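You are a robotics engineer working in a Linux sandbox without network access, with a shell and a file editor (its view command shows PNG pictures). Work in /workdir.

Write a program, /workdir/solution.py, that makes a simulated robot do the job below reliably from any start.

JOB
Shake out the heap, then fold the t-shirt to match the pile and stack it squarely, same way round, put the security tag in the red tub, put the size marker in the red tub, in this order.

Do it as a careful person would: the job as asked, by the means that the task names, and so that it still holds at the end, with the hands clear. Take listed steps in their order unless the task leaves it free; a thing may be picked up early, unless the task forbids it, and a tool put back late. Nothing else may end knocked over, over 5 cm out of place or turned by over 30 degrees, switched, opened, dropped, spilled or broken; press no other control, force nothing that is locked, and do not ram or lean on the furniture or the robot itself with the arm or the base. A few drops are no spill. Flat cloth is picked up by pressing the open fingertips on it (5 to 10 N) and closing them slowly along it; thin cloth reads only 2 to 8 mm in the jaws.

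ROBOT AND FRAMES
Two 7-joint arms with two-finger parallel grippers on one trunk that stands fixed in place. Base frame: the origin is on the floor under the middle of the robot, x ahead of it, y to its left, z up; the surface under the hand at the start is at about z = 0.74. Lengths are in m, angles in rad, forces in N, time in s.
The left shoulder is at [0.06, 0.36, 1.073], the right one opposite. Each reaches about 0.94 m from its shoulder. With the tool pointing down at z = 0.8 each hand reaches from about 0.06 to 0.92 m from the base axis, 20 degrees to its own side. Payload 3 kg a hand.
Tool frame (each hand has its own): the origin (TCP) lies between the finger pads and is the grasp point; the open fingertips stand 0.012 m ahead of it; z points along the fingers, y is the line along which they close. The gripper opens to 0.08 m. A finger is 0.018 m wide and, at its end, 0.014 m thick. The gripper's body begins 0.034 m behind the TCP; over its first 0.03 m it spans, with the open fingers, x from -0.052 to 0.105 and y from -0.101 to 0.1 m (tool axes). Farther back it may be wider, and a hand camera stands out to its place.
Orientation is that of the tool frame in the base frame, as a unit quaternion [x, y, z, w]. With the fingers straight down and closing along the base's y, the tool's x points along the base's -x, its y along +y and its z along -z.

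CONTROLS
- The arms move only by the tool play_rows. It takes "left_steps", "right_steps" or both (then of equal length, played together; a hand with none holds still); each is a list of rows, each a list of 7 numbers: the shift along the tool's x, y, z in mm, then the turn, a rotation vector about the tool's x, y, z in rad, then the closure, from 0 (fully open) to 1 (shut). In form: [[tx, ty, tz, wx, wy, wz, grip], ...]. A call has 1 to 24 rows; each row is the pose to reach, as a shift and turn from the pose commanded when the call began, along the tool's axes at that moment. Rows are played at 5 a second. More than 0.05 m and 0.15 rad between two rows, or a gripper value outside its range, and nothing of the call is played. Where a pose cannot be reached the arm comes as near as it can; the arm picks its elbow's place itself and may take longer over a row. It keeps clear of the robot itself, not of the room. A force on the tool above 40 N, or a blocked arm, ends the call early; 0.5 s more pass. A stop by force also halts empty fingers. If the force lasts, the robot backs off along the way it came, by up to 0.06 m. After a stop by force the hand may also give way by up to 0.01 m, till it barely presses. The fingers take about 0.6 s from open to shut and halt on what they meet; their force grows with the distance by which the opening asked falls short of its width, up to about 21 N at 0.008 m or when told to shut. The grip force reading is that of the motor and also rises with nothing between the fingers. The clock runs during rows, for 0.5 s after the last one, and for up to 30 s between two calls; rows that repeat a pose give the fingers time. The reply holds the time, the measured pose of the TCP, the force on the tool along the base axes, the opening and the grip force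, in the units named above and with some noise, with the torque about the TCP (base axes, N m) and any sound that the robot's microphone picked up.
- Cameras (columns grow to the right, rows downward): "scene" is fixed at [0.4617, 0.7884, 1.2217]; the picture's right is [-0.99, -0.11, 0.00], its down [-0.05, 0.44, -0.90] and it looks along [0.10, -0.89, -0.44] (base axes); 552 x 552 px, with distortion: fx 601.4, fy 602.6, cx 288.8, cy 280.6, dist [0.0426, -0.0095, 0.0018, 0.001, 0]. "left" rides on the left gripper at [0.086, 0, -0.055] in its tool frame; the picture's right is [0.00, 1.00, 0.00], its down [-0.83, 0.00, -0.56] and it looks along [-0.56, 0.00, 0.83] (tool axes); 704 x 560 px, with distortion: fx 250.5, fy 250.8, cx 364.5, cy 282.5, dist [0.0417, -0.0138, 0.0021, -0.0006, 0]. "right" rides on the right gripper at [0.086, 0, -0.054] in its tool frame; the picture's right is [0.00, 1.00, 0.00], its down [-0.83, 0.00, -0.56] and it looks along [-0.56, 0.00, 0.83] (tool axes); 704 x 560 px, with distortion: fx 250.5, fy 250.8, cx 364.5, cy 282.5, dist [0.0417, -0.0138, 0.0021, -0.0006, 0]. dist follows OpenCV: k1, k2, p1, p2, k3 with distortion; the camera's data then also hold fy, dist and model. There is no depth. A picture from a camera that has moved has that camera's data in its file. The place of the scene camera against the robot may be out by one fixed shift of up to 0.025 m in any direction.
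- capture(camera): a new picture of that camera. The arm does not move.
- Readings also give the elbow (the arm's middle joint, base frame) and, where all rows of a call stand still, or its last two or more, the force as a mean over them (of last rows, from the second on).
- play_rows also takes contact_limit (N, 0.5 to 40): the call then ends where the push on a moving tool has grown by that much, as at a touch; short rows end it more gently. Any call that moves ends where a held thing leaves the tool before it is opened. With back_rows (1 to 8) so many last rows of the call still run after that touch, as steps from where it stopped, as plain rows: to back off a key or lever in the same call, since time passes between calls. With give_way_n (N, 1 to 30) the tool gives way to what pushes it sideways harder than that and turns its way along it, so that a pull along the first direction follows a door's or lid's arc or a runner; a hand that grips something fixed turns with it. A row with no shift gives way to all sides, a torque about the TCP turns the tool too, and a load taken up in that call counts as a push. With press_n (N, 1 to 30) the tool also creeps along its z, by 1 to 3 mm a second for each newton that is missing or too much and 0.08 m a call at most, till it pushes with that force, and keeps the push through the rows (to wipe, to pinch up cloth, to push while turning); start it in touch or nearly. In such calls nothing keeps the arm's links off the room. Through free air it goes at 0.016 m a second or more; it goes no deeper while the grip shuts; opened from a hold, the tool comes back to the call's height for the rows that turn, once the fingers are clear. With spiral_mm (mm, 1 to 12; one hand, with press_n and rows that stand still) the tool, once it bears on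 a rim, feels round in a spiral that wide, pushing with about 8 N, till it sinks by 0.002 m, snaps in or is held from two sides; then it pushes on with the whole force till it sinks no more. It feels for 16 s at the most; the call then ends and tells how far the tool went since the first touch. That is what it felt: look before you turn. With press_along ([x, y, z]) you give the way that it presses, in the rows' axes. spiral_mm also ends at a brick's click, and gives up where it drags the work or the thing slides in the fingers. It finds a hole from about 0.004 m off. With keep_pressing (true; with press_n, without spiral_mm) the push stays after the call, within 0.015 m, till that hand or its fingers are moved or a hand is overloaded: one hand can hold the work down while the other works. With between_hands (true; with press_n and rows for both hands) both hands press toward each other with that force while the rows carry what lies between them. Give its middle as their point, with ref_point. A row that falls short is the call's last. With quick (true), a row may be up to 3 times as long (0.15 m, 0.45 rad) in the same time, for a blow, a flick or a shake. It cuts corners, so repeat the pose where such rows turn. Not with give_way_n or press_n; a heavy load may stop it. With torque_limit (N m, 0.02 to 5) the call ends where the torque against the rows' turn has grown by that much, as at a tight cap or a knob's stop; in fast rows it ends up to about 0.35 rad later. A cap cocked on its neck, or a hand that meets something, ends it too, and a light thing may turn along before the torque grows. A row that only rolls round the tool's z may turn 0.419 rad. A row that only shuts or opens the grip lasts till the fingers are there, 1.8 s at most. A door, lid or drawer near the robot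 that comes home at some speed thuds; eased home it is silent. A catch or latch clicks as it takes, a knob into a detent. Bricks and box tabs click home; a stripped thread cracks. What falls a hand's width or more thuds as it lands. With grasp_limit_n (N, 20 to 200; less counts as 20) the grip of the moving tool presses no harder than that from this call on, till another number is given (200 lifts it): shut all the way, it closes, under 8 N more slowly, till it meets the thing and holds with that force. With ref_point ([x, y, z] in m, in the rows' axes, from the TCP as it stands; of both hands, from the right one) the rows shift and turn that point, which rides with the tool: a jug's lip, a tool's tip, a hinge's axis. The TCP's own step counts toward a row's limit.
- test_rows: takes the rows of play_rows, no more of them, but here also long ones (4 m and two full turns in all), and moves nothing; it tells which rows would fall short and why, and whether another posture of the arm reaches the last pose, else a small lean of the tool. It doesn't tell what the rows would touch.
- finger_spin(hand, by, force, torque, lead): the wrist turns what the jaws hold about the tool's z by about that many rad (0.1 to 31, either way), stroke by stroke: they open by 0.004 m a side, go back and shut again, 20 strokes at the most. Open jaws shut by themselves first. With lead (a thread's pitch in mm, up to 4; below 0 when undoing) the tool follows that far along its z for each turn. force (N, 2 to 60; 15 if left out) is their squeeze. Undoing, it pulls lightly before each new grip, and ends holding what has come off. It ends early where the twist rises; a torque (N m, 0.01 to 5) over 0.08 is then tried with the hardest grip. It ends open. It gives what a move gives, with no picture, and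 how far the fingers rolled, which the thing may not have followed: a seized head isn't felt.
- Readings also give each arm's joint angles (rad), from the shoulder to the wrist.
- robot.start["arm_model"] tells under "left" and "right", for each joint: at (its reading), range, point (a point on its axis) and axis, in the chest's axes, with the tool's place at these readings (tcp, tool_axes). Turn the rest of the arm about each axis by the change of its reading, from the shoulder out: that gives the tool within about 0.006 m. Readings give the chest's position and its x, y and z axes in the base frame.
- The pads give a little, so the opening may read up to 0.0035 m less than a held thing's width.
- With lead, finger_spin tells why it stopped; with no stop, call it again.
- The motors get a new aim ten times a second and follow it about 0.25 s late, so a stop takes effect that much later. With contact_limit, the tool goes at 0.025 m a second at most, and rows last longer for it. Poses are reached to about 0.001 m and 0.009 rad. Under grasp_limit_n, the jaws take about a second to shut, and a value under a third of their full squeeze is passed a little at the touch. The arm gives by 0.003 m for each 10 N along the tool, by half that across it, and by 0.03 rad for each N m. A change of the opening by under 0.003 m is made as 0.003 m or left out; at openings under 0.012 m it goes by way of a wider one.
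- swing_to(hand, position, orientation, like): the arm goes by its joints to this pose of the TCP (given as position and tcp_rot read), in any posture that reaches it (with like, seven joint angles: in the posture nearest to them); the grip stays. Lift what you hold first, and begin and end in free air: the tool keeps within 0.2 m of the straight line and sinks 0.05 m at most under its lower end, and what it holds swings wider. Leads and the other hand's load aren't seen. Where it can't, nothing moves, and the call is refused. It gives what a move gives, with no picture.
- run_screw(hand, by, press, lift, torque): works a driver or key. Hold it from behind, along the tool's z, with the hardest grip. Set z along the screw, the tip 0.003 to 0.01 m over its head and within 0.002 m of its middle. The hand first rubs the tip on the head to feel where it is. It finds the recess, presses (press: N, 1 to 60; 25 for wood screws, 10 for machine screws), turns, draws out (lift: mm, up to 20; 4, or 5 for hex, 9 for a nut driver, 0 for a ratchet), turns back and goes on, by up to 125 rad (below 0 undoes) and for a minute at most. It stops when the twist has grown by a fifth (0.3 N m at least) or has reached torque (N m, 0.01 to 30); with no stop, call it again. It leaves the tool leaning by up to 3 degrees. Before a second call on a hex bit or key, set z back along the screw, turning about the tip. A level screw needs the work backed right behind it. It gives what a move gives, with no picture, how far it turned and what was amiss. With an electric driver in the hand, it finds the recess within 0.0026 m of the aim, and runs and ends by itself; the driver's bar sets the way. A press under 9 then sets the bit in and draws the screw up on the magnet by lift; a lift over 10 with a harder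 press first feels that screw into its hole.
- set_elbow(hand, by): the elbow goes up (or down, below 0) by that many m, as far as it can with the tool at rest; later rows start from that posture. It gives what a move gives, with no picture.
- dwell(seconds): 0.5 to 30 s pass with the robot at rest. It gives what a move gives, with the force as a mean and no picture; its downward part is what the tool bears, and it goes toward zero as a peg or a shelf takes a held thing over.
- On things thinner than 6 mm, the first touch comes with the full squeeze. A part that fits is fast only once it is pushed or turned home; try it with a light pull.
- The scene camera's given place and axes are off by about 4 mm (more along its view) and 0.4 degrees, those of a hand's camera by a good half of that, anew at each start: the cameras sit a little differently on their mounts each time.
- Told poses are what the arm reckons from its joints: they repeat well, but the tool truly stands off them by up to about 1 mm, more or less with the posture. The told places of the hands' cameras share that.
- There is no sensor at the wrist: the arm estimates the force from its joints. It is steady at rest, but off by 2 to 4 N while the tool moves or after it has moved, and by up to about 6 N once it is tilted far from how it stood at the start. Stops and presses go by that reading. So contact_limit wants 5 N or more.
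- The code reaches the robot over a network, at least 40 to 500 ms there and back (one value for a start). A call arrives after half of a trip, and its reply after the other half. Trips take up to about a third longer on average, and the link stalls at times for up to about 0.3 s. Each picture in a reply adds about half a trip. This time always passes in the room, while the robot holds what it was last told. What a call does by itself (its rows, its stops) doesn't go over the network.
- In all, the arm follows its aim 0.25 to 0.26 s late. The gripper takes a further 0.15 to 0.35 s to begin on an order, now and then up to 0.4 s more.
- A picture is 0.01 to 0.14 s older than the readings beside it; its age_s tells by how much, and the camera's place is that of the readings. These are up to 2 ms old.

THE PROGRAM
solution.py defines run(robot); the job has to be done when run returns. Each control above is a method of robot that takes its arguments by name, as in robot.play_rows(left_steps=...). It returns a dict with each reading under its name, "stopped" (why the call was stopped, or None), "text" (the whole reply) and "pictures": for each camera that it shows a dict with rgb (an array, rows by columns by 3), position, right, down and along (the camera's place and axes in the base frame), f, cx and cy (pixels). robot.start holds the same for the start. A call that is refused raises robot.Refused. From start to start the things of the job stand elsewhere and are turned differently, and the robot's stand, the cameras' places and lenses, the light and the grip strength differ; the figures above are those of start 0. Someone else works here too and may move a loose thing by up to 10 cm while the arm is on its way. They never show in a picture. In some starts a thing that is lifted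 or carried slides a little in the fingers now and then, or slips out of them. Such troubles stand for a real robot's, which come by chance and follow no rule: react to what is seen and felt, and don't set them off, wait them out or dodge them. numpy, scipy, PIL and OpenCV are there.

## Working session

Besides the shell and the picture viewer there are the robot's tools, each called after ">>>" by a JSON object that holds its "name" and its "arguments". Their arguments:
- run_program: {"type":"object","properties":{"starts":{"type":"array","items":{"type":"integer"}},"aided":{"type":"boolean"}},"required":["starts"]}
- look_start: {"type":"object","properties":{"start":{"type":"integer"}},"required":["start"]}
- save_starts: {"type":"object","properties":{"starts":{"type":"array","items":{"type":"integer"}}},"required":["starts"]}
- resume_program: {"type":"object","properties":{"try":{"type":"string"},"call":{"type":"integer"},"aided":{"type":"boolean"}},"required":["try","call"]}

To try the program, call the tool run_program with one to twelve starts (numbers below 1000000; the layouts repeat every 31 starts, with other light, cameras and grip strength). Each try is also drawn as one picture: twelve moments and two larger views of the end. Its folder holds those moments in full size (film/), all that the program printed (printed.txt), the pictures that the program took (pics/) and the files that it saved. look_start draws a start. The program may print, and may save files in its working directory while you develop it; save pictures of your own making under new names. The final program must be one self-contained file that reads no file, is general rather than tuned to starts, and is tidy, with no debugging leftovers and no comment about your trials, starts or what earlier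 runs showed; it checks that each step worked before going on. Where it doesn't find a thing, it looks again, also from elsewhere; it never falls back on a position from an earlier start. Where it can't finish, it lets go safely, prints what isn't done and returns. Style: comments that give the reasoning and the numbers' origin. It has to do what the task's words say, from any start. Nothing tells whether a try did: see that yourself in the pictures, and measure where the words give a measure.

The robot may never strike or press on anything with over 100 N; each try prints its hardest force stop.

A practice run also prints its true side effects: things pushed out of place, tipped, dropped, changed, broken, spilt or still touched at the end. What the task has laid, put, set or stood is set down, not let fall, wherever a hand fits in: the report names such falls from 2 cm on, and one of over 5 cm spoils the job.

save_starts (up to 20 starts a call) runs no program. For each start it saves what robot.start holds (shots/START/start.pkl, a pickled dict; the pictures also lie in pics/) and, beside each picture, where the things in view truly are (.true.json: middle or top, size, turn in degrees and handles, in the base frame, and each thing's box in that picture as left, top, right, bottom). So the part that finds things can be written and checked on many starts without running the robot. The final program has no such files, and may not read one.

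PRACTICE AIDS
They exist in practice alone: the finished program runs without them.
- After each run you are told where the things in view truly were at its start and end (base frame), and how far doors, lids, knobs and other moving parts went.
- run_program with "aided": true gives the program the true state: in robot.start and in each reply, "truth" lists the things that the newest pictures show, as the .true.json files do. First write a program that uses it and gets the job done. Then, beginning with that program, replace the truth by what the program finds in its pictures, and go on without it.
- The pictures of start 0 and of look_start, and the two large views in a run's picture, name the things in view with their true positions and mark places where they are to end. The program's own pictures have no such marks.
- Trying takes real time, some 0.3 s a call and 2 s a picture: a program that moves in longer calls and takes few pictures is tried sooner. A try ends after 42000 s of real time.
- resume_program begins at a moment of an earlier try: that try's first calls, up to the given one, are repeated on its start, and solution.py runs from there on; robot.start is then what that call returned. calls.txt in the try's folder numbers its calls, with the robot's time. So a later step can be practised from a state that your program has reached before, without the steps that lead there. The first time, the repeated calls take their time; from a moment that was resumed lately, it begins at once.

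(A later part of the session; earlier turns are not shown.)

>>> {"name": "run_program", "arguments": {"starts": [189,197,181,22,25,17], "aided": true}}

```text
start 189: the program ran to its end; ended at 57 s after 44 calls; force stops 0; side effects: none; picture: runs/049_start189/film.png
truly, at the start (base frame, m): blue t-shirt middle [0.668, 0.493, 0.77], its own corners (two of the hem, then the upper outer ends) [[0.598, 0.485, 0.742], [0.653, 0.491, 0.741], [0.705, 0.391, 0.741], [0.609, 0.568, 0.741]], the middle of its top edge [0.755, 0.466, 0.744], 20% lying open; security tag middle [0.533, -0.047, 0.749], turned 75.0 degrees; red tub top [0.65, -0.057, 0.743], turned -85.0 degrees; size marker middle [0.549, -0.12, 0.75], turned -116.0 degrees; display hook middle [0.735, -0.34, 0.807], turned -90.0 degrees; lint sheet pack middle [0.615, -0.399, 0.807], turned -86.0 degrees; display hook middle [0.735, -0.4, 0.807], turned -90.0 degrees; rim block pack middle [0.545, -0.399, 0.802], turned -85.0 degrees; folded blue t-shirt middle [0.576, 0.174, 0.771], turned -79.0 degrees; display hook middle [0.735, -0.46, 0.807], turned -90.0 degrees; folded blue t-shirt middle [0.587, 0.186, 0.75], turned -82.0 degrees; red tub middle [0.65, -0.057, 0.762], turned -85.0 degrees; rim block pack middle [0.615, -0.482, 0.802], turned -94.0 degrees; lint sheet pack middle [0.545, -0.482, 0.807], turned -85.0 degrees; clothes basket middle [0.882, 0.107, 0.765], turned -87.0 degrees
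truly, at the end (base frame, m): blue t-shirt middle [0.668, 0.493, 0.77], its own corners (two of the hem, then the upper outer ends) [[0.598, 0.485, 0.742], [0.653, 0.491, 0.741], [0.705, 0.391, 0.741], [0.609, 0.568, 0.741]], the middle of its top edge [0.755, 0.466, 0.744], 20% lying open; security tag middle [0.633, -0.051, 0.753], turned 95.0 degrees; red tub top [0.65, -0.057, 0.743], turned -85.0 degrees; size marker middle [0.668, -0.058, 0.754], turned -84.0 degrees; red tub middle [0.65, -0.057, 0.762], turned -85.0 degrees; folded blue t-shirt middle [0.576, 0.174, 0.771], turned -79.0 degrees; clothes basket middle [0.882, 0.107, 0.765], turned -87.0 degrees; folded blue t-shirt middle [0.587, 0.186, 0.75], turned -82.0 degrees; display hook middle [0.735, -0.34, 0.807], turned -90.0 degrees; display hook middle [0.735, -0.4, 0.807], turned -90.0 degrees; lint sheet pack middle [0.615, -0.399, 0.807], turned -86.0 degrees

start 197: the program ran to its end; ended at 62 s after 42 calls; force stops 0; side effects: none; picture: runs/049_start197/film.png
truly, at the start (base frame, m): blue t-shirt middle [0.668, 0.393, 0.77], its own corners (two of the hem, then the upper outer ends) [[0.598, 0.385, 0.742], [0.653, 0.391, 0.741], [0.705, 0.291, 0.741], [0.609, 0.468, 0.741]], the middle of its top edge [0.755, 0.366, 0.744], 20% lying open; security tag middle [0.519, -0.183, 0.749], turned 98.0 degrees; red tub top [0.652, -0.127, 0.743], turned -102.0 degrees; size marker middle [0.54, -0.104, 0.75], turned 45.0 degrees; folded blue t-shirt middle [0.579, 0.122, 0.771], turned -82.0 degrees; folded blue t-shirt middle [0.59, 0.132, 0.75], turned -85.0 degrees; rim block pack middle [0.545, -0.499, 0.802], turned -85.0 degrees; lint sheet pack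 middle [0.615, -0.499, 0.807], turned -86.0 degrees; red tub middle [0.652, -0.127, 0.762], turned -102.0 degrees; lint sheet pack middle [0.545, -0.582, 0.807], turned -85.0 degrees; display hook middle [0.735, -0.44, 0.807], turned -90.0 degrees; rim block pack middle [0.615, -0.582, 0.802], turned -94.0 degrees; clothes basket middle [0.885, -0.009, 0.765], turned -95.0 degrees; display hook middle [0.735, -0.5, 0.807], turned -90.0 degrees
truly, at the end (base frame, m): blue t-shirt middle [0.668, 0.393, 0.77], its own corners (two of the hem, then the upper outer ends) [[0.598, 0.385, 0.742], [0.653, 0.391, 0.741], [0.705, 0.291, 0.741], [0.609, 0.468, 0.741]], the middle of its top edge [0.755, 0.366, 0.744], 20% lying open; security tag middle [0.637, -0.117, 0.753], turned 75.0 degrees; red tub top [0.652, -0.127, 0.743], turned -102.0 degrees; size marker middle [0.67, -0.132, 0.754], turned -103.0 degrees; red tub middle [0.652, -0.127, 0.762], turned -102.0 degrees; clothes basket middle [0.885, -0.009, 0.765], turned -95.0 degrees; folded blue t-shirt middle [0.579, 0.122, 0.771], turned -82.0 degrees; folded blue t-shirt middle [0.59, 0.132, 0.75], turned -85.0 degrees; display hook middle [0.735, -0.44, 0.807], turned -90.0 degrees

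start 181: the program ran to its end; ended at 79 s after 52 calls; force stops 0; side effects: none; picture: runs/049_start181/film.png
truly, at the start (base frame, m): blue t-shirt middle [0.668, 0.393, 0.77], its own corners (two of the hem, then the upper outer ends) [[0.598, 0.385, 0.742], [0.653, 0.391, 0.741], [0.705, 0.291, 0.741], [0.609, 0.468, 0.741]], the middle of its top edge [0.755, 0.366, 0.744], 20% lying open; security tag middle [0.52, -0.115, 0.749], turned 163.0 degrees; red tub top [0.647, -0.145, 0.743], turned -93.0 degrees; size marker middle [0.513, -0.182, 0.75], turned -146.0 degrees; folded blue t-shirt middle [0.58, 0.041, 0.771], turned -89.0 degrees; folded blue t-shirt middle [0.59, 0.045, 0.75], turned -91.0 degrees; rim block pack middle [0.545, -0.499, 0.802], turned -85.0 degrees; lint sheet pack middle [0.615, -0.499, 0.807], turned -86.0 degrees; red tub middle [0.647, -0.145, 0.762], turned -93.0 degrees; lint sheet pack middle [0.545, -0.582, 0.807], turned -85.0 degrees; rim block pack middle [0.615, -0.582, 0.802], turned -94.0 degrees
truly, at the end (base frame, m): blue t-shirt middle [0.668, 0.393, 0.77], its own corners (two of the hem, then the upper outer ends) [[0.598, 0.385, 0.742], [0.653, 0.391, 0.741], [0.705, 0.291, 0.741], [0.609, 0.468, 0.741]], the middle of its top edge [0.755, 0.366, 0.744], 20% lying open; security tag middle [0.65, -0.144, 0.753], turned 174.0 degrees; red tub top [0.647, -0.145, 0.743], turned -93.0 degrees; size marker middle [0.634, -0.169, 0.754], turned 177.0 degrees; red tub middle [0.647, -0.145, 0.762], turned -93.0 degrees; folded blue t-shirt middle [0.58, 0.041, 0.771], turned -89.0 degrees; folded blue t-shirt middle [0.59, 0.045, 0.75], turned -91.0 degrees; clothes basket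 middle [0.876, 0.006, 0.765], turned -97.0 degrees; display hook middle [0.735, -0.44, 0.807], turned -90.0 degrees; display hook middle [0.735, -0.5, 0.807], turned -90.0 degrees

start 22: the program ran to its end; ended at 97 s after 69 calls; force stops 0; side effects: none; picture: runs/049_start22/film.png
truly, at the start (base frame, m): blue t-shirt middle [0.651, 0.468, 0.77], its own corners (two of the hem, then the upper outer ends) [[0.722, 0.476, 0.742], [0.666, 0.469, 0.741], [0.615, 0.569, 0.741], [0.711, 0.392, 0.741]], the middle of its top edge [0.564, 0.494, 0.744], 20% lying open; security tag middle [0.481, -0.073, 0.749], turned -60.0 degrees; red tub top [0.623, -0.135, 0.743], turned 142.0 degrees; size marker middle [0.589, 0.002, 0.75], turned -143.0 degrees; folded blue t-shirt middle [0.58, 0.161, 0.771], turned -87.0 degrees; folded blue t-shirt middle [0.591, 0.166, 0.75], turned -90.0 degrees; lint sheet pack middle [0.615, -0.399, 0.807], turned -86.0 degrees; rim block pack middle [0.545, -0.399, 0.802], turned -85.0 degrees; red tub middle [0.623, -0.135, 0.762], turned 142.0 degrees; display hook middle [0.735, -0.34, 0.807], turned -90.0 degrees; display hook middle [0.735, -0.4, 0.807], turned -90.0 degrees; lint sheet pack middle [0.545, -0.482, 0.807], turned -85.0 degrees; rim block pack middle [0.615, -0.482, 0.802], turned -94.0 degrees; display hook middle [0.735, -0.46, 0.807], turned -90.0 degrees; clothes basket middle [0.873, 0.091, 0.765], turned -95.0 degrees
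truly, at the end (base frame, m): blue t-shirt middle [0.651, 0.468, 0.77], its own corners (two of the hem, then the upper outer ends) [[0.722, 0.476, 0.742], [0.666, 0.469, 0.741], [0.615, 0.569, 0.741], [0.711, 0.392, 0.741]], the middle of its top edge [0.564, 0.494, 0.744], 20% lying open; security tag middle [0.615, -0.162, 0.753], turned -39.0 degrees; red tub top [0.626, -0.136, 0.743], turned 142.0 degrees; size marker middle [0.589, 0.002, 0.75], turned -143.0 degrees; red tub middle [0.626, -0.136, 0.762], turned 142.0 degrees; folded blue t-shirt middle [0.58, 0.161, 0.771], turned -87.0 degrees; folded blue t-shirt middle [0.591, 0.166, 0.75], turned -90.0 degrees; clothes basket middle [0.873, 0.091, 0.765], turned -95.0 degrees; display hook middle [0.735, -0.34, 0.807], turned -90.0 degrees; lint sheet pack middle [0.615, -0.399, 0.807], turned -86.0 degrees; rim block pack middle [0.545, -0.399, 0.802], turned -85.0 degrees
EXC lf.set_in_tub(tub, self.pick(thing))
                         ~~~~~~~~~^^^^^^^
  File "solution.py", line 1404, in pick
    raise Mishap(f"the hand met something above the {self.name}")
<run_path>.Mishap: the hand met something above the size marker

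start 25: the program ran to its end; ended at 71 s after 42 calls; force stops 0; side effects: none; picture: runs/049_start25/film.png
truly, at the start (base frame, m): blue t-shirt middle [0.668, 0.393, 0.77], its own corners (two of the hem, then the upper outer ends) [[0.598, 0.385, 0.742], [0.653, 0.391, 0.741], [0.705, 0.291, 0.741], [0.609, 0.468, 0.741]], the middle of its top edge [0.755, 0.366, 0.744], 20% lying open; security tag middle [0.478, -0.032, 0.749], turned 176.0 degrees; red tub top [0.639, -0.142, 0.743], turned -66.0 degrees; size marker middle [0.518, -0.125, 0.75], turned 57.0 degrees; lint sheet pack middle [0.615, -0.499, 0.807], turned -86.0 degrees; rim block pack middle [0.545, -0.499, 0.802], turned -85.0 degrees; folded blue t-shirt middle [0.578, 0.12, 0.771], turned -88.0 degrees; display hook middle [0.735, -0.44, 0.807], turned -90.0 degrees; folded blue t-shirt middle [0.588, 0.125, 0.75], turned -91.0 degrees; display hook middle [0.735, -0.5, 0.807], turned -90.0 degrees; lint sheet pack middle [0.545, -0.582, 0.807], turned -85.0 degrees; rim block pack middle [0.615, -0.582, 0.802], turned -94.0 degrees; display hook middle [0.735, -0.56, 0.807], turned -90.0 degrees; red tub middle [0.639, -0.142, 0.762], turned -66.0 degrees
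truly, at the end (base frame, m): blue t-shirt middle [0.668, 0.393, 0.77], its own corners (two of the hem, then the upper outer ends) [[0.598, 0.385, 0.742], [0.653, 0.391, 0.741], [0.705, 0.291, 0.741], [0.609, 0.468, 0.741]], the middle of its top edge [0.755, 0.366, 0.744], 20% lying open; security tag middle [0.637, -0.143, 0.753], turned -156.0 degrees; red tub top [0.639, -0.142, 0.743], turned -66.0 degrees; size marker middle [0.641, -0.118, 0.754], turned -155.0 degrees; red tub middle [0.639, -0.142, 0.762], turned -66.0 degrees; folded blue t-shirt middle [0.578, 0.12, 0.771], turned -88.0 degrees; clothes basket middle [0.878, 0.012, 0.765], turned -87.0 degrees; folded blue t-shirt middle [0.588, 0.125, 0.75], turned -91.0 degrees; display hook middle [0.735, -0.44, 0.807], turned -90.0 degrees

start 17: the program ran to its end; ended at 69 s after 52 calls; force stops 0; side effects: none; picture: runs/049_start17/film.png
truly, at the start (base frame, m): blue t-shirt middle [0.651, 0.468, 0.77], its own corners (two of the hem, then the upper outer ends) [[0.722, 0.476, 0.742], [0.666, 0.469, 0.741], [0.615, 0.569, 0.741], [0.711, 0.392, 0.741]], the middle of its top edge [0.564, 0.494, 0.744], 20% lying open; security tag middle [0.453, -0.065, 0.749], turned 74.0 degrees; red tub top [0.666, -0.058, 0.743], turned -91.0 degrees; size marker middle [0.557, -0.023, 0.75], turned -147.0 degrees; folded blue t-shirt middle [0.594, 0.162, 0.771], turned -94.0 degrees; folded blue t-shirt middle [0.604, 0.161, 0.75], turned -96.0 degrees; display hook middle [0.735, -0.34, 0.807], turned -90.0 degrees; red tub middle [0.666, -0.058, 0.762], turned -91.0 degrees; lint sheet pack middle [0.615, -0.399, 0.807], turned -86.0 degrees; rim block pack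 middle [0.545, -0.399, 0.802], turned -85.0 degrees; display hook middle [0.735, -0.4, 0.807], turned -90.0 degrees; rim block pack middle [0.615, -0.482, 0.802], turned -94.0 degrees; lint sheet pack middle [0.545, -0.482, 0.807], turned -85.0 degrees; display hook middle [0.735, -0.46, 0.807], turned -90.0 degrees
truly, at the end (base frame, m): blue t-shirt middle [0.651, 0.468, 0.77], its own corners (two of the hem, then the upper outer ends) [[0.722, 0.476, 0.742], [0.666, 0.469, 0.741], [0.615, 0.569, 0.741], [0.711, 0.392, 0.741]], the middle of its top edge [0.564, 0.494, 0.744], 20% lying open; security tag middle [0.654, -0.05, 0.753], turned 89.0 degrees; red tub top [0.667, -0.057, 0.743], turned -91.0 degrees; size marker middle [0.696, -0.059, 0.754], turned 91.0 degrees; red tub middle [0.667, -0.057, 0.762], turned -91.0 degrees; folded blue t-shirt middle [0.594, 0.162, 0.771], turned -94.0 degrees; clothes basket middle [0.894, 0.053, 0.765], turned -88.0 degrees; folded blue t-shirt middle [0.604, 0.161, 0.75], turned -96.0 degrees; display hook middle [0.735, -0.34, 0.807], turned -90.0 degrees; display hook middle [0.735, -0.4, 0.807], turned -90.0 degrees
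```

```bash
cd /workdir; ls; ls runs | tail -20; cat src/d_small.py
```

```text
dev
final.sh
mk.sh
pics
runs
shots
solution.py
src
start0
047_start4
047_start9
048_start180
048_start181
048_start183
048_start185
048_start187
048_start189
048_start190
048_start191
048_start192
048_start195
048_start197
048_start199
049_start17
049_start181
049_start189
049_start197
049_start22
049_start25


# ---------------------------------------------------------------- step 4: the small things


class SmallThing:
    """The tag or the marker on its way into the tub. All three lie right of the pile, so the right hand does it."""

    EMPTY = 0.006  # the thinnest part of either thing reads 0.011 in the jaws

    def __init__(self, table, name, finder):
        self.table, self.arms = table, table.arms
        self.name, self.finder = name, finder
        self.grasp = None  # position, rotation and closure with which the hand last came down round the thing

    def picture_over(self, xy, height):
        yaw = 0.8  # the middle of the last joint's range; leant back, the camera sees more below it
        position, here = at(xy + 0.07 * heading(yaw), TABLE_Z + height), self.arms.position("right")
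        rise = [(at(here, 0.9),)] if here[2] < 0.89 else []
        self.arms.move(right=rise + [(position, reaching("right", position, tool(yaw, -0.2)), None, 0.08), (None,)])
        return self.arms.look("right")

    def search(self, finder, name, near):
        """Look near a place, then all round it. Returns the nearest find and the picture that shows it."""
        for shift in ((0, 0), (-0.06, 0.05), (0.05, -0.1), (-0.06, -0.15), (0.06, 0.12)):
            picture = self.picture_over(near + shift, 0.26)
            # Farther out than 0.2 the hand's own fingers are in the picture.
            found = [box for box in finder(picture, near + shift)
                     if length(box.centre - near - shift) < 0.2 and self.table.pile.outside(box.centre) > 0]
            if found:
                return min(found, key=lambda box: length(box.centre - near)), picture
        raise Mishap(f"the {name} was not found")

    def obstacles(self, picture, near):
        things = find_tag(picture, near) + find_marker(picture, near)
        return ([(Box(self.table.pile.corners(0.005)), PILE_TOP + 0.04)]
                + [(tub, TUB_RIM) for tub in find_tub(picture, near)] + [(box, TABLE_Z + 0.025) for box in things])

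    def pick(self, thing):
        """Look from close above till the thing is seen where it was last, then grip it. Returns the hand's lean."""
        arms = self.arms
        for _ in range(3):
            picture = self.picture_over(thing.centre, 0.19)
            found = self.finder(picture, thing.centre)
            if not found:
                raise Mishap(f"the {self.name} is no longer there")
            thing, before = min(found, key=lambda box: length(box.centre - thing.centre)), thing
            if length(thing.centre - before.centre) < 0.025:
                break
        others = [(box, top) for box, top in self.obstacles(picture, thing.centre)
                  if length(box.centre - thing.centre) > 0.015]
        # The tag's round knob would wedge out of the jaws. It draws the centroid its way, so grip the other way.
        on_bar = np.clip(2.5 * (thing.centre - thing.centroid) @ thing.along, -0.008, 0.008) * (self.name == TAG)
        choices = []
        for quarter in range(4):
            yaw = bearing(thing.along) + quarter * np.pi / 2
            width, shift = (thing.long, 0) if quarter % 2 else (thing.wide, on_bar)
            gap = min(width + 0.022, FULL_GAP)
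            for lean in (0, 0.2, 0.35, -0.3):  # leaning lifts the gripper's body over the stack
                spot = at(thing.centre + shift * thing.along, TABLE_Z + FINGERTIP + 0.004 + 0.005 * abs(lean))
                if right_can_turn(spot, yaw):
                    # Room round the hand counts first, then a narrow grip, then an upright one.
                    room = clearance(hand_outline(spot, tool(yaw, lean), gap), others)
                    choices.append((min(room, 0.005) - 0.15 * width - 0.01 * abs(lean), spot, yaw, lean, gap))
        _, spot, yaw, lean, gap = max(choices, key=lambda choice: choice[0])
        log("pick", self.name, thing.centre.round(3), T_thing(self.name), "shift", round(on_bar, 4), "yaw", round(yaw, 2), lean, round(gap, 3))  #dev
        self.grasp = spot, tool(yaw, lean), opening(gap)
        arms.move(right=[(spot + 0.12 * UP, tool(yaw, lean), opening(gap), 0.08), (spot + 0.05 * UP,)])
        if not arms.feel_to("right", spot) and arms.position("right")[2] > spot[2] + 0.004:
            raise Mishap(f"the hand met something above the {self.name}")
        arms.play({"right": [(arms.position("right"), arms.rotation("right"), SHUT)]}, grasp_limit_n=20)
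        log("gap", arms.gap("right"))  #dev
        self.check_hold()
        return lean

    def check_hold(self):
        if self.arms.gap("right") < self.EMPTY:
            raise Mishap(f"the {self.name} is not in the hand")

    def set_in_tub(self, tub, lean):
        """Set the thing on the tub's floor, clear of its walls and of what lies there already."""
        arms = self.arms
        for _ in range(3):
            before = tub
            tub, picture = self.search(find_tub, "red tub", tub.centre)
            if length(tub.centre - before.centre) < 0.03:
                break
        self.check_hold()
        others = [(box, top) for box, top in self.obstacles(picture, tub.centre) if top != TUB_RIM]
        held = arms.gap("right")
        gap = held + 0.012
        reach = 0.035 if self.name == TAG and held < 0.035 else 0.014  # how far the thing juts from the jaws
        outline = np.array(list(product((-reach, 0, reach), (-held / 2, held / 2), [0.016])))
        # The floor is 0.003 thick. A thing that was taken with a leaning hand hangs askew, and so lower.
        height = TABLE_Z + FINGERTIP + 0.011 + 0.02 * abs(lean)
        choices = []
        for along, across, quarter in product(np.linspace(-0.04, 0.04, 13), np.linspace(-0.024, 0.024, 7), range(4)):
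            spot = at(tub.centre + along * tub.along + across * tub.across, height)
            yaw = bearing(tub.along) + quarter * np.pi / 2
            if right_can_turn(spot, yaw):
                load = spot + outline @ tool(yaw).T
                points = np.vstack([hand_outline(spot, tool(yaw), gap), load])
                walls = -tub.outside(points[points[:, 2] < TUB_RIM, :2]).max() - 0.003
                room = min(clearance(points, others), 0.012) + 2 * min(walls, 0.008)
                # With room enough, leave as much of the tub's far end as can be for the next thing.
                taken = ((load[:, :2] - tub.centre) @ tub.along).max()
                choices.append((room - 0.05 * taken - 0.01 * abs(across), spot, yaw))
        _, spot, yaw = max(choices, key=lambda choice: choice[0])
        log("place", np.round(spot, 3), "tub", tub.centre.round(3), round(tub.long, 3), round(tub.wide, 3), T_thing("red tub"), round(yaw, 2))  #dev
        arms.move(right=[(spot + 0.12 * UP, tool(yaw), None, 0.06), (spot + 0.055 * UP,)])
        if not arms.feel_to("right", spot) and arms.position("right")[2] > spot[2] + 0.015:
            raise Mishap("the hand met something on its way into the tub")
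        arms.move(right=[(None, None, opening(gap))])
        arms.move(right=[(spot + 0.06 * UP, None, None, 0.025), (spot + 0.14 * UP,)])

    def put_back(self):
        """Open a hand that a mishap has left shut. What it still holds is first set down where it was taken."""
        arms = self.arms
        spot, rot, grip = self.grasp
        if length(arms.position("right") - spot) > 0.02:
            arms.move(right=[(at(arms.position("right"), 0.9),), (spot + 0.14 * UP, rot), (spot + 0.05 * UP,)])
            if arms.gap("right") > self.EMPTY:
                arms.feel_to("right", spot + 0.002 * UP)
        arms.move(right=[(None, None, grip)])

    def put_in_tub(self):
        """Look, and carry the thing over, till it is seen lying within the tub's rim."""
        near = self.table.pile.centre + [-0.02, -0.22]
        trouble = Mishap(f"the {self.name} does not stay in the tub")
        for tries_left in range(5, -1, -1):
            try:
                if self.arms.grip["right"] == SHUT:
                    self.put_back()
                thing, _ = self.search(self.finder, self.name, near)
                tub, _ = self.search(find_tub, "red tub", near)
                if tub.outside(thing.centre) < -0.005:
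                    return
                if tries_left:
                    self.set_in_tub(tub, self.pick(thing))
                    near = tub.centre
            except Mishap as mishap:
                log("MISHAP", mishap)  #dev
                trouble = mishap
        raise trouble


def run(robot):
    table = Table(Arms(robot))
    steps = {"shake out, fold and stack the t-shirt": lambda: fold_and_stack(table),
             f"put the {TAG} in the red tub": SmallThing(table, TAG, find_tag).put_in_tub,
             f"put the {MARKER} in the red tub": SmallThing(table, MARKER, find_marker).put_in_tub}
    try:
        for name in list(steps):
            steps[name]()
            del steps[name]
            if not SMALL: return  #dev
    except Mishap as mishap:
        print(f"Stopped because {mishap}. Not done: {'; '.join(steps)}.")
    try:
        table.withdraw()
    except Mishap as mishap:
        print(f"The hands could not be withdrawn: {mishap}.")
```

```bash
cd /workdir; cat src/a_base.py
```

```text
"""Shake out a t-shirt, fold it like those on the pile, stack it, then put tag and size marker in the red tub.

1. Lift the heap, shake it, and work from corner to corner till each hand holds a sleeve. Laid down so, the
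   shirt shows a straight hem.
2. Take the hem by its corners and lay the shirt out flat. It has to lie on its front; if it doesn't, begin
   again from the other sleeve. Fold the hem up to the neck, then fold both sides in.
3. Slide this packet till its shoulders overhang the table, take them by their faces and drape the packet onto
   the pile. That turns it front up, with the collar at the far end like the pile's. A poor stack is done again.
4. Set the tag, then the marker, down in the tub, and see that they lie there.

Everything is found with the hand cameras, whose places are known best. Lengths are in m and angles in rad, in
the base frame; "near" and "far" are as seen from the robot.
"""
from itertools import product

import cv2
import numpy as np
from scipy.spatial.transform import Rotation

# The robot and the table, from their description.
SHOULDER = {"left": np.array([0.06, 0.36, 1.073]), "right": np.array([0.06, -0.36, 1.073])}
SIDE = {"left": 1, "right": -1}
FINGERS_DOWN = np.diag([-1.0, 1.0, -1.0])
FULL_GAP = 0.08
FINGERTIP = 0.012  # how far the fingertips stand ahead of the TCP
OPEN, AJAR, SHUT = 0.0, 0.4, 1.0
UP = np.array([0.0, 0.0, 1.0])
TABLE_Z = 0.74

# Heights of the things. The cameras give no depth, so each thing is measured in the plane of its top.
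PILE_TOP = TABLE_Z + 0.042  # two folded shirts
TUB_RIM = TABLE_Z + 0.045
TAG, MARKER = "security tag", "size marker"

# The work places are laid out for a table that begins at this x, and are moved to suit the edge that is seen.
NOMINAL_EDGE = 0.42

# The shirt, lying flat, is 0.31 wide at the hem, 0.48 from sleeve tip to sleeve tip and 0.415 from hem to neck.
BODY_HALF = 0.165  # half its width, a little generous for the loft of a fold
PACKET_HALF = 0.09  # folded, it is to match the pile's 0.19 by 0.23; it spreads a little when it is laid down,
PACKET_LENGTH = 0.22  # and the collar adds to its length
LONGEST_HANG = 0.49  # from a sleeve tip to the opposite hem corner
HEM_HOLD = 0.296  # between two hands that hold the hem just taut
HANGING_Z = TABLE_Z + 0.45  # two hands at this height hold it clear of the table
OVER_PILE_Z = PILE_TOP + 0.02  # the lowest that the right hand may go while it is by the pile

ATTEMPTS = 8


class Mishap(Exception):
    """A step did not work; the text says what was seen or felt."""


# ---------------------------------------------------------------- geometry


def turn(vector):
    return Rotation.from_rotvec(vector).as_matrix()


def heading(angle):
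    return np.array([np.cos(angle), np.sin(angle)])


def bearing(vector):
    return np.arctan2(vector[1], vector[0])


def left_of(direction):
    return np.array([-direction[1], direction[0]])


def wrap(angle):
    return (angle + np.pi) % (2 * np.pi) - np.pi


def length(vector):
    return np.linalg.norm(vector, axis=-1)


def unit(vector):
    return vector / length(vector)


def at(xy, z):
    return np.array([xy[0], xy[1], z])


def opening(gap):
    """The closure at which the fingers stand this far apart."""
    return 1 - gap / FULL_GAP


def tool(yaw=0.0, lean=0.0):
    """Fingers down, closing across the direction `yaw`, with their tips leant toward that direction."""
    return turn([0, 0, yaw]) @ turn([0, -lean, 0]) @ FINGERS_DOWN


def wrist_span(hand, position, rot):
    """How far the wrist must be from the shoulder for this pose; the straight arm spans 0.72.

    By the arm model the wrist lies 0.207 behind the TCP and 0.088 beside the tool's axis.
    """
    flange = position - 0.207 * rot[:, 2] - SHOULDER[hand]
    along = flange @ rot[:, 2]
    return np.hypot(length(flange - along * rot[:, 2]) - 0.088, along)


def reaching(hand, position, rot):
    """Lean the fingers away from the shoulder just so far that the elbow stays bent."""
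    out = unit((position - SHOULDER[hand])[:2])
    for lean in np.arange(0, 1.01, 0.05):
        leaned = turn(lean * np.array([out[1], -out[0], 0])) @ rot
        if wrist_span(hand, position, leaned) < 0.68:
            break
    return leaned


def stretched_right(position, lean=None):
    """The right hand reaching over to the shirt, which lies on the left, near the end of its reach.

    The fingers point away from the shoulder, the more so the higher they are. The camera is on top, where it
    can't meet the table.
    """
    if lean is None:
        lean = np.interp(position[2], [0.76, 0.8, 1.15], [0.65, 0.7, 1.15])
    return tool(bearing(position[:2] - SHOULDER["right"][:2]) + np.pi, -lean)


def splayed(hand, yaw, pitch, splay):
    """One of two hands side by side that close along the direction `yaw`, the fingers pitched toward it.

    Wrists and cameras lean outward by `splay`; only so can the two grips come as close as a folded shirt needs.
    """
    side = SIDE[hand]
    return turn([0, 0, yaw]) @ turn([0, -pitch, 0]) @ turn([-splay * side, 0, 0]) @ tool(-side * np.pi / 2)


def left_tool(yaw, *places):
    """The left hand at the table, as upright as its reach to these places allows.

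    It leans only about the closing line, since both fingertips must touch for a pinch, and by 0.34 at most,
    since beyond that the camera's side of the gripper comes down on the table.
    """
    outward = np.sign(heading(yaw) @ (places[0][:2] - SHOULDER["left"][:2]))
    for lean in (0, 0.12, 0.24, 0.34):
        if max(wrist_span("left", place, tool(yaw, outward * lean)) for place in places) < 0.706:
            break
    return tool(yaw, outward * lean)


def left_yaw(xy, closing, later=0.0):
    """Of the yaws that close along `closing`, the one that keeps the last joint nearest the middle of its range.

    That middle lies an eighth of a turn off the arm's bearing. The hand must also be able to turn on by `later`.
    """
    middle = bearing(xy - SHOULDER["left"][:2]) - 0.78
    choices = bearing(closing) - np.pi / 2 + np.pi * np.arange(-3, 4)
    return min(choices, key=lambda yaw: max(abs(yaw - middle), abs(yaw + later + 0.7)))


def right_can_turn(position, yaw):
    """Whether this yaw keeps the right arm's last joint 0.4 inside its range of 2.9 each way."""
    return abs(wrap(yaw - bearing(position - SHOULDER["right"]) - 0.78)) < 2.5


def hand_outline(position, rot, gap):
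    """Points on the gripper's body and fingers, by the measures in the robot's description."""
    body = [(x, y, z) for x in np.linspace(-0.052, 0.105, 9) for y in np.linspace(-0.1, 0.1, 11)
            for z in (-0.034, -0.064)]
    fingers = [(x, side * (gap / 2 + thick), z) for x in (-0.009, 0.009) for side in (-1, 1)
               for thick, z in ((0, FINGERTIP), (0.014, FINGERTIP), (0.02, -0.015))]
    return position + np.array(body + fingers) @ rot.T


def clearance(points, obstacles):
    """The least room between the points and the obstacles, each given as an outline and the height of its top."""
    return min(np.maximum(box.outside(points[:, :2]), points[:, 2] - top).min() for box, top in obstacles)


# ---------------------------------------------------------------- moving


class Arms:
    """Moves the hands through poses given in the base frame, and raises Mishap where they don't get there."""

    def __init__(self, robot):
        self.robot = robot
        self.state = dict(robot.start)
        self.grip = {hand: float(np.clip(opening(self.gap(hand)), 0, 1)) for hand in SIDE}

    def position(self, hand):
        return np.array(self.state[hand + "_position"], float)

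    def rotation(self, hand):
        return Rotation.from_quat(self.state[hand + "_tcp_rot"]).as_matrix()

    def gap(self, hand):
        return self.state[hand + "_finger_gap"]

    def call(self, control, **arguments):
        try:
            reply = getattr(self.robot, control)(**arguments)
        except self.robot.Refused as refusal:
            raise Mishap(f"{control} was refused: {refusal}")
        self.state.update(reply)
        return reply

    def look(self, camera):
        return self.call("capture", camera=camera)["pictures"][camera]

    def swing(self, hand, position, rot, like):
        self.call("swing_to", hand=hand, position=list(map(float, position)),
                  orientation=list(map(float, Rotation.from_matrix(rot).as_quat())), like=like)

    def subdivided(self, poses, scale):
        """Put poses in between wherever a step is longer than a row may be: 0.05 m and 0.15 rad, times `scale`."""
        last = {hand: (self.position(hand), self.rotation(hand)) for hand in poses}
        tracks = {hand: [] for hand in poses}
        for row in zip(*poses.values()):
            spins = {h: Rotation.from_matrix(last[h][1].T @ r).as_rotvec() for h, (_, r, _) in zip(poses, row)}
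            size = max(max(length(p - last[h][0]) / 0.0495, length(spins[h]) / 0.145)
                       for h, (p, _, _) in zip(poses, row))
            parts = max(1, int(np.ceil(size / scale)))
            for hand, (p, r, g) in zip(poses, row):
                p0, r0 = last[hand]
                tracks[hand] += [(p0 + (p - p0) * k / parts, r0 @ turn(spins[hand] * k / parts), g)
                                 for k in range(1, parts + 1)]
                last[hand] = (p, r)
        return tracks

    def play(self, poses, **options):
        """Play a list of (position, rotation, closure) for each hand, a row each, in calls of 24 rows."""
        poses = self.subdivided(poses, 3 if options.get("quick") else 1)
        for first in range(0, len(next(iter(poses.values()))), 24):
            parts = {hand: track[first:first + 24] for hand, track in poses.items()}
            steps = {}
            for hand, part in parts.items():
                p0, r0 = self.position(hand), self.rotation(hand)
                steps[hand + "_steps"] = [
                    [*map(float, 1000 * r0.T @ (p - p0)),
                     *map(float, Rotation.from_matrix(r0.T @ r).as_rotvec()), float(g)] for p, r, g in part]
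                self.grip[hand] = part[-1][2]
            stopped = self.call("play_rows", **steps, **options)["stopped"]
            if stopped and "contact_limit" in options:
                return
            if stopped:
                raise Mishap(stopped)
            # A pose out of reach doesn't stop a call, so compare where the hands are with where they should be.
            for hand, part in parts.items():
                p, r, _ = part[-1]
                askew = Rotation.from_matrix(r.T @ self.rotation(hand)).magnitude()
                if "press_n" not in options and (length(p - self.position(hand)) > 0.025 or askew > 0.2):
                    raise Mishap(f"the {hand} hand fell short")

    def move(self, **routes):
        """Move one hand, or both in step, on straight lines through stops (position, rotation, closure, pace).

        What a stop leaves out, or gives as None, stays as it was. The pace is the length of a row.
        """
        now = {hand: (self.position(hand), self.rotation(hand), self.grip[hand]) for hand in routes}
        tracks = {hand: [] for hand in routes}
        quick = False
        for leg in zip(*routes.values()):
            goals, rows = {}, 1
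            for hand, stop in zip(routes, leg):
                p, r, g, pace = (list(stop) + [None] * 4)[:4]
                p0, r0, g0 = now[hand]
                p = p0 if p is None else np.asarray(p, float)
                r = r0 if r is None else r
                pace = pace or 0.045
                quick |= pace > 0.048
                spin = Rotation.from_matrix(r0.T @ r).as_rotvec()
                goals[hand] = (p, r, g0 if g is None else g, spin)
                rows = max(rows, int(np.ceil(length(p - p0) / pace)),
                           int(np.ceil(length(spin) / max(0.13, 2.9 * pace))))
            for hand, (p, r, g, spin) in goals.items():
                p0, r0, _ = now[hand]
                tracks[hand] += [(p0 + (p - p0) * k / rows, r0 @ turn(spin * k / rows), g)
                                 for k in range(1, rows + 1)]
                now[hand] = (p, r, g)
        self.play(tracks, **({"quick": True} if quick else {}))

    def feel_to(self, hand, position):
        """Go there slowly and stop at a touch; tells whether the way was free.

        10 N is safely above the 6 N by which the force reading may be off.
        """
        way = np.linspace(self.position(hand), position, 9)[1:]
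        self.play({hand: [(p, self.rotation(hand), self.grip[hand]) for p in way]}, contact_limit=10)
        return not self.state["stopped"]
```

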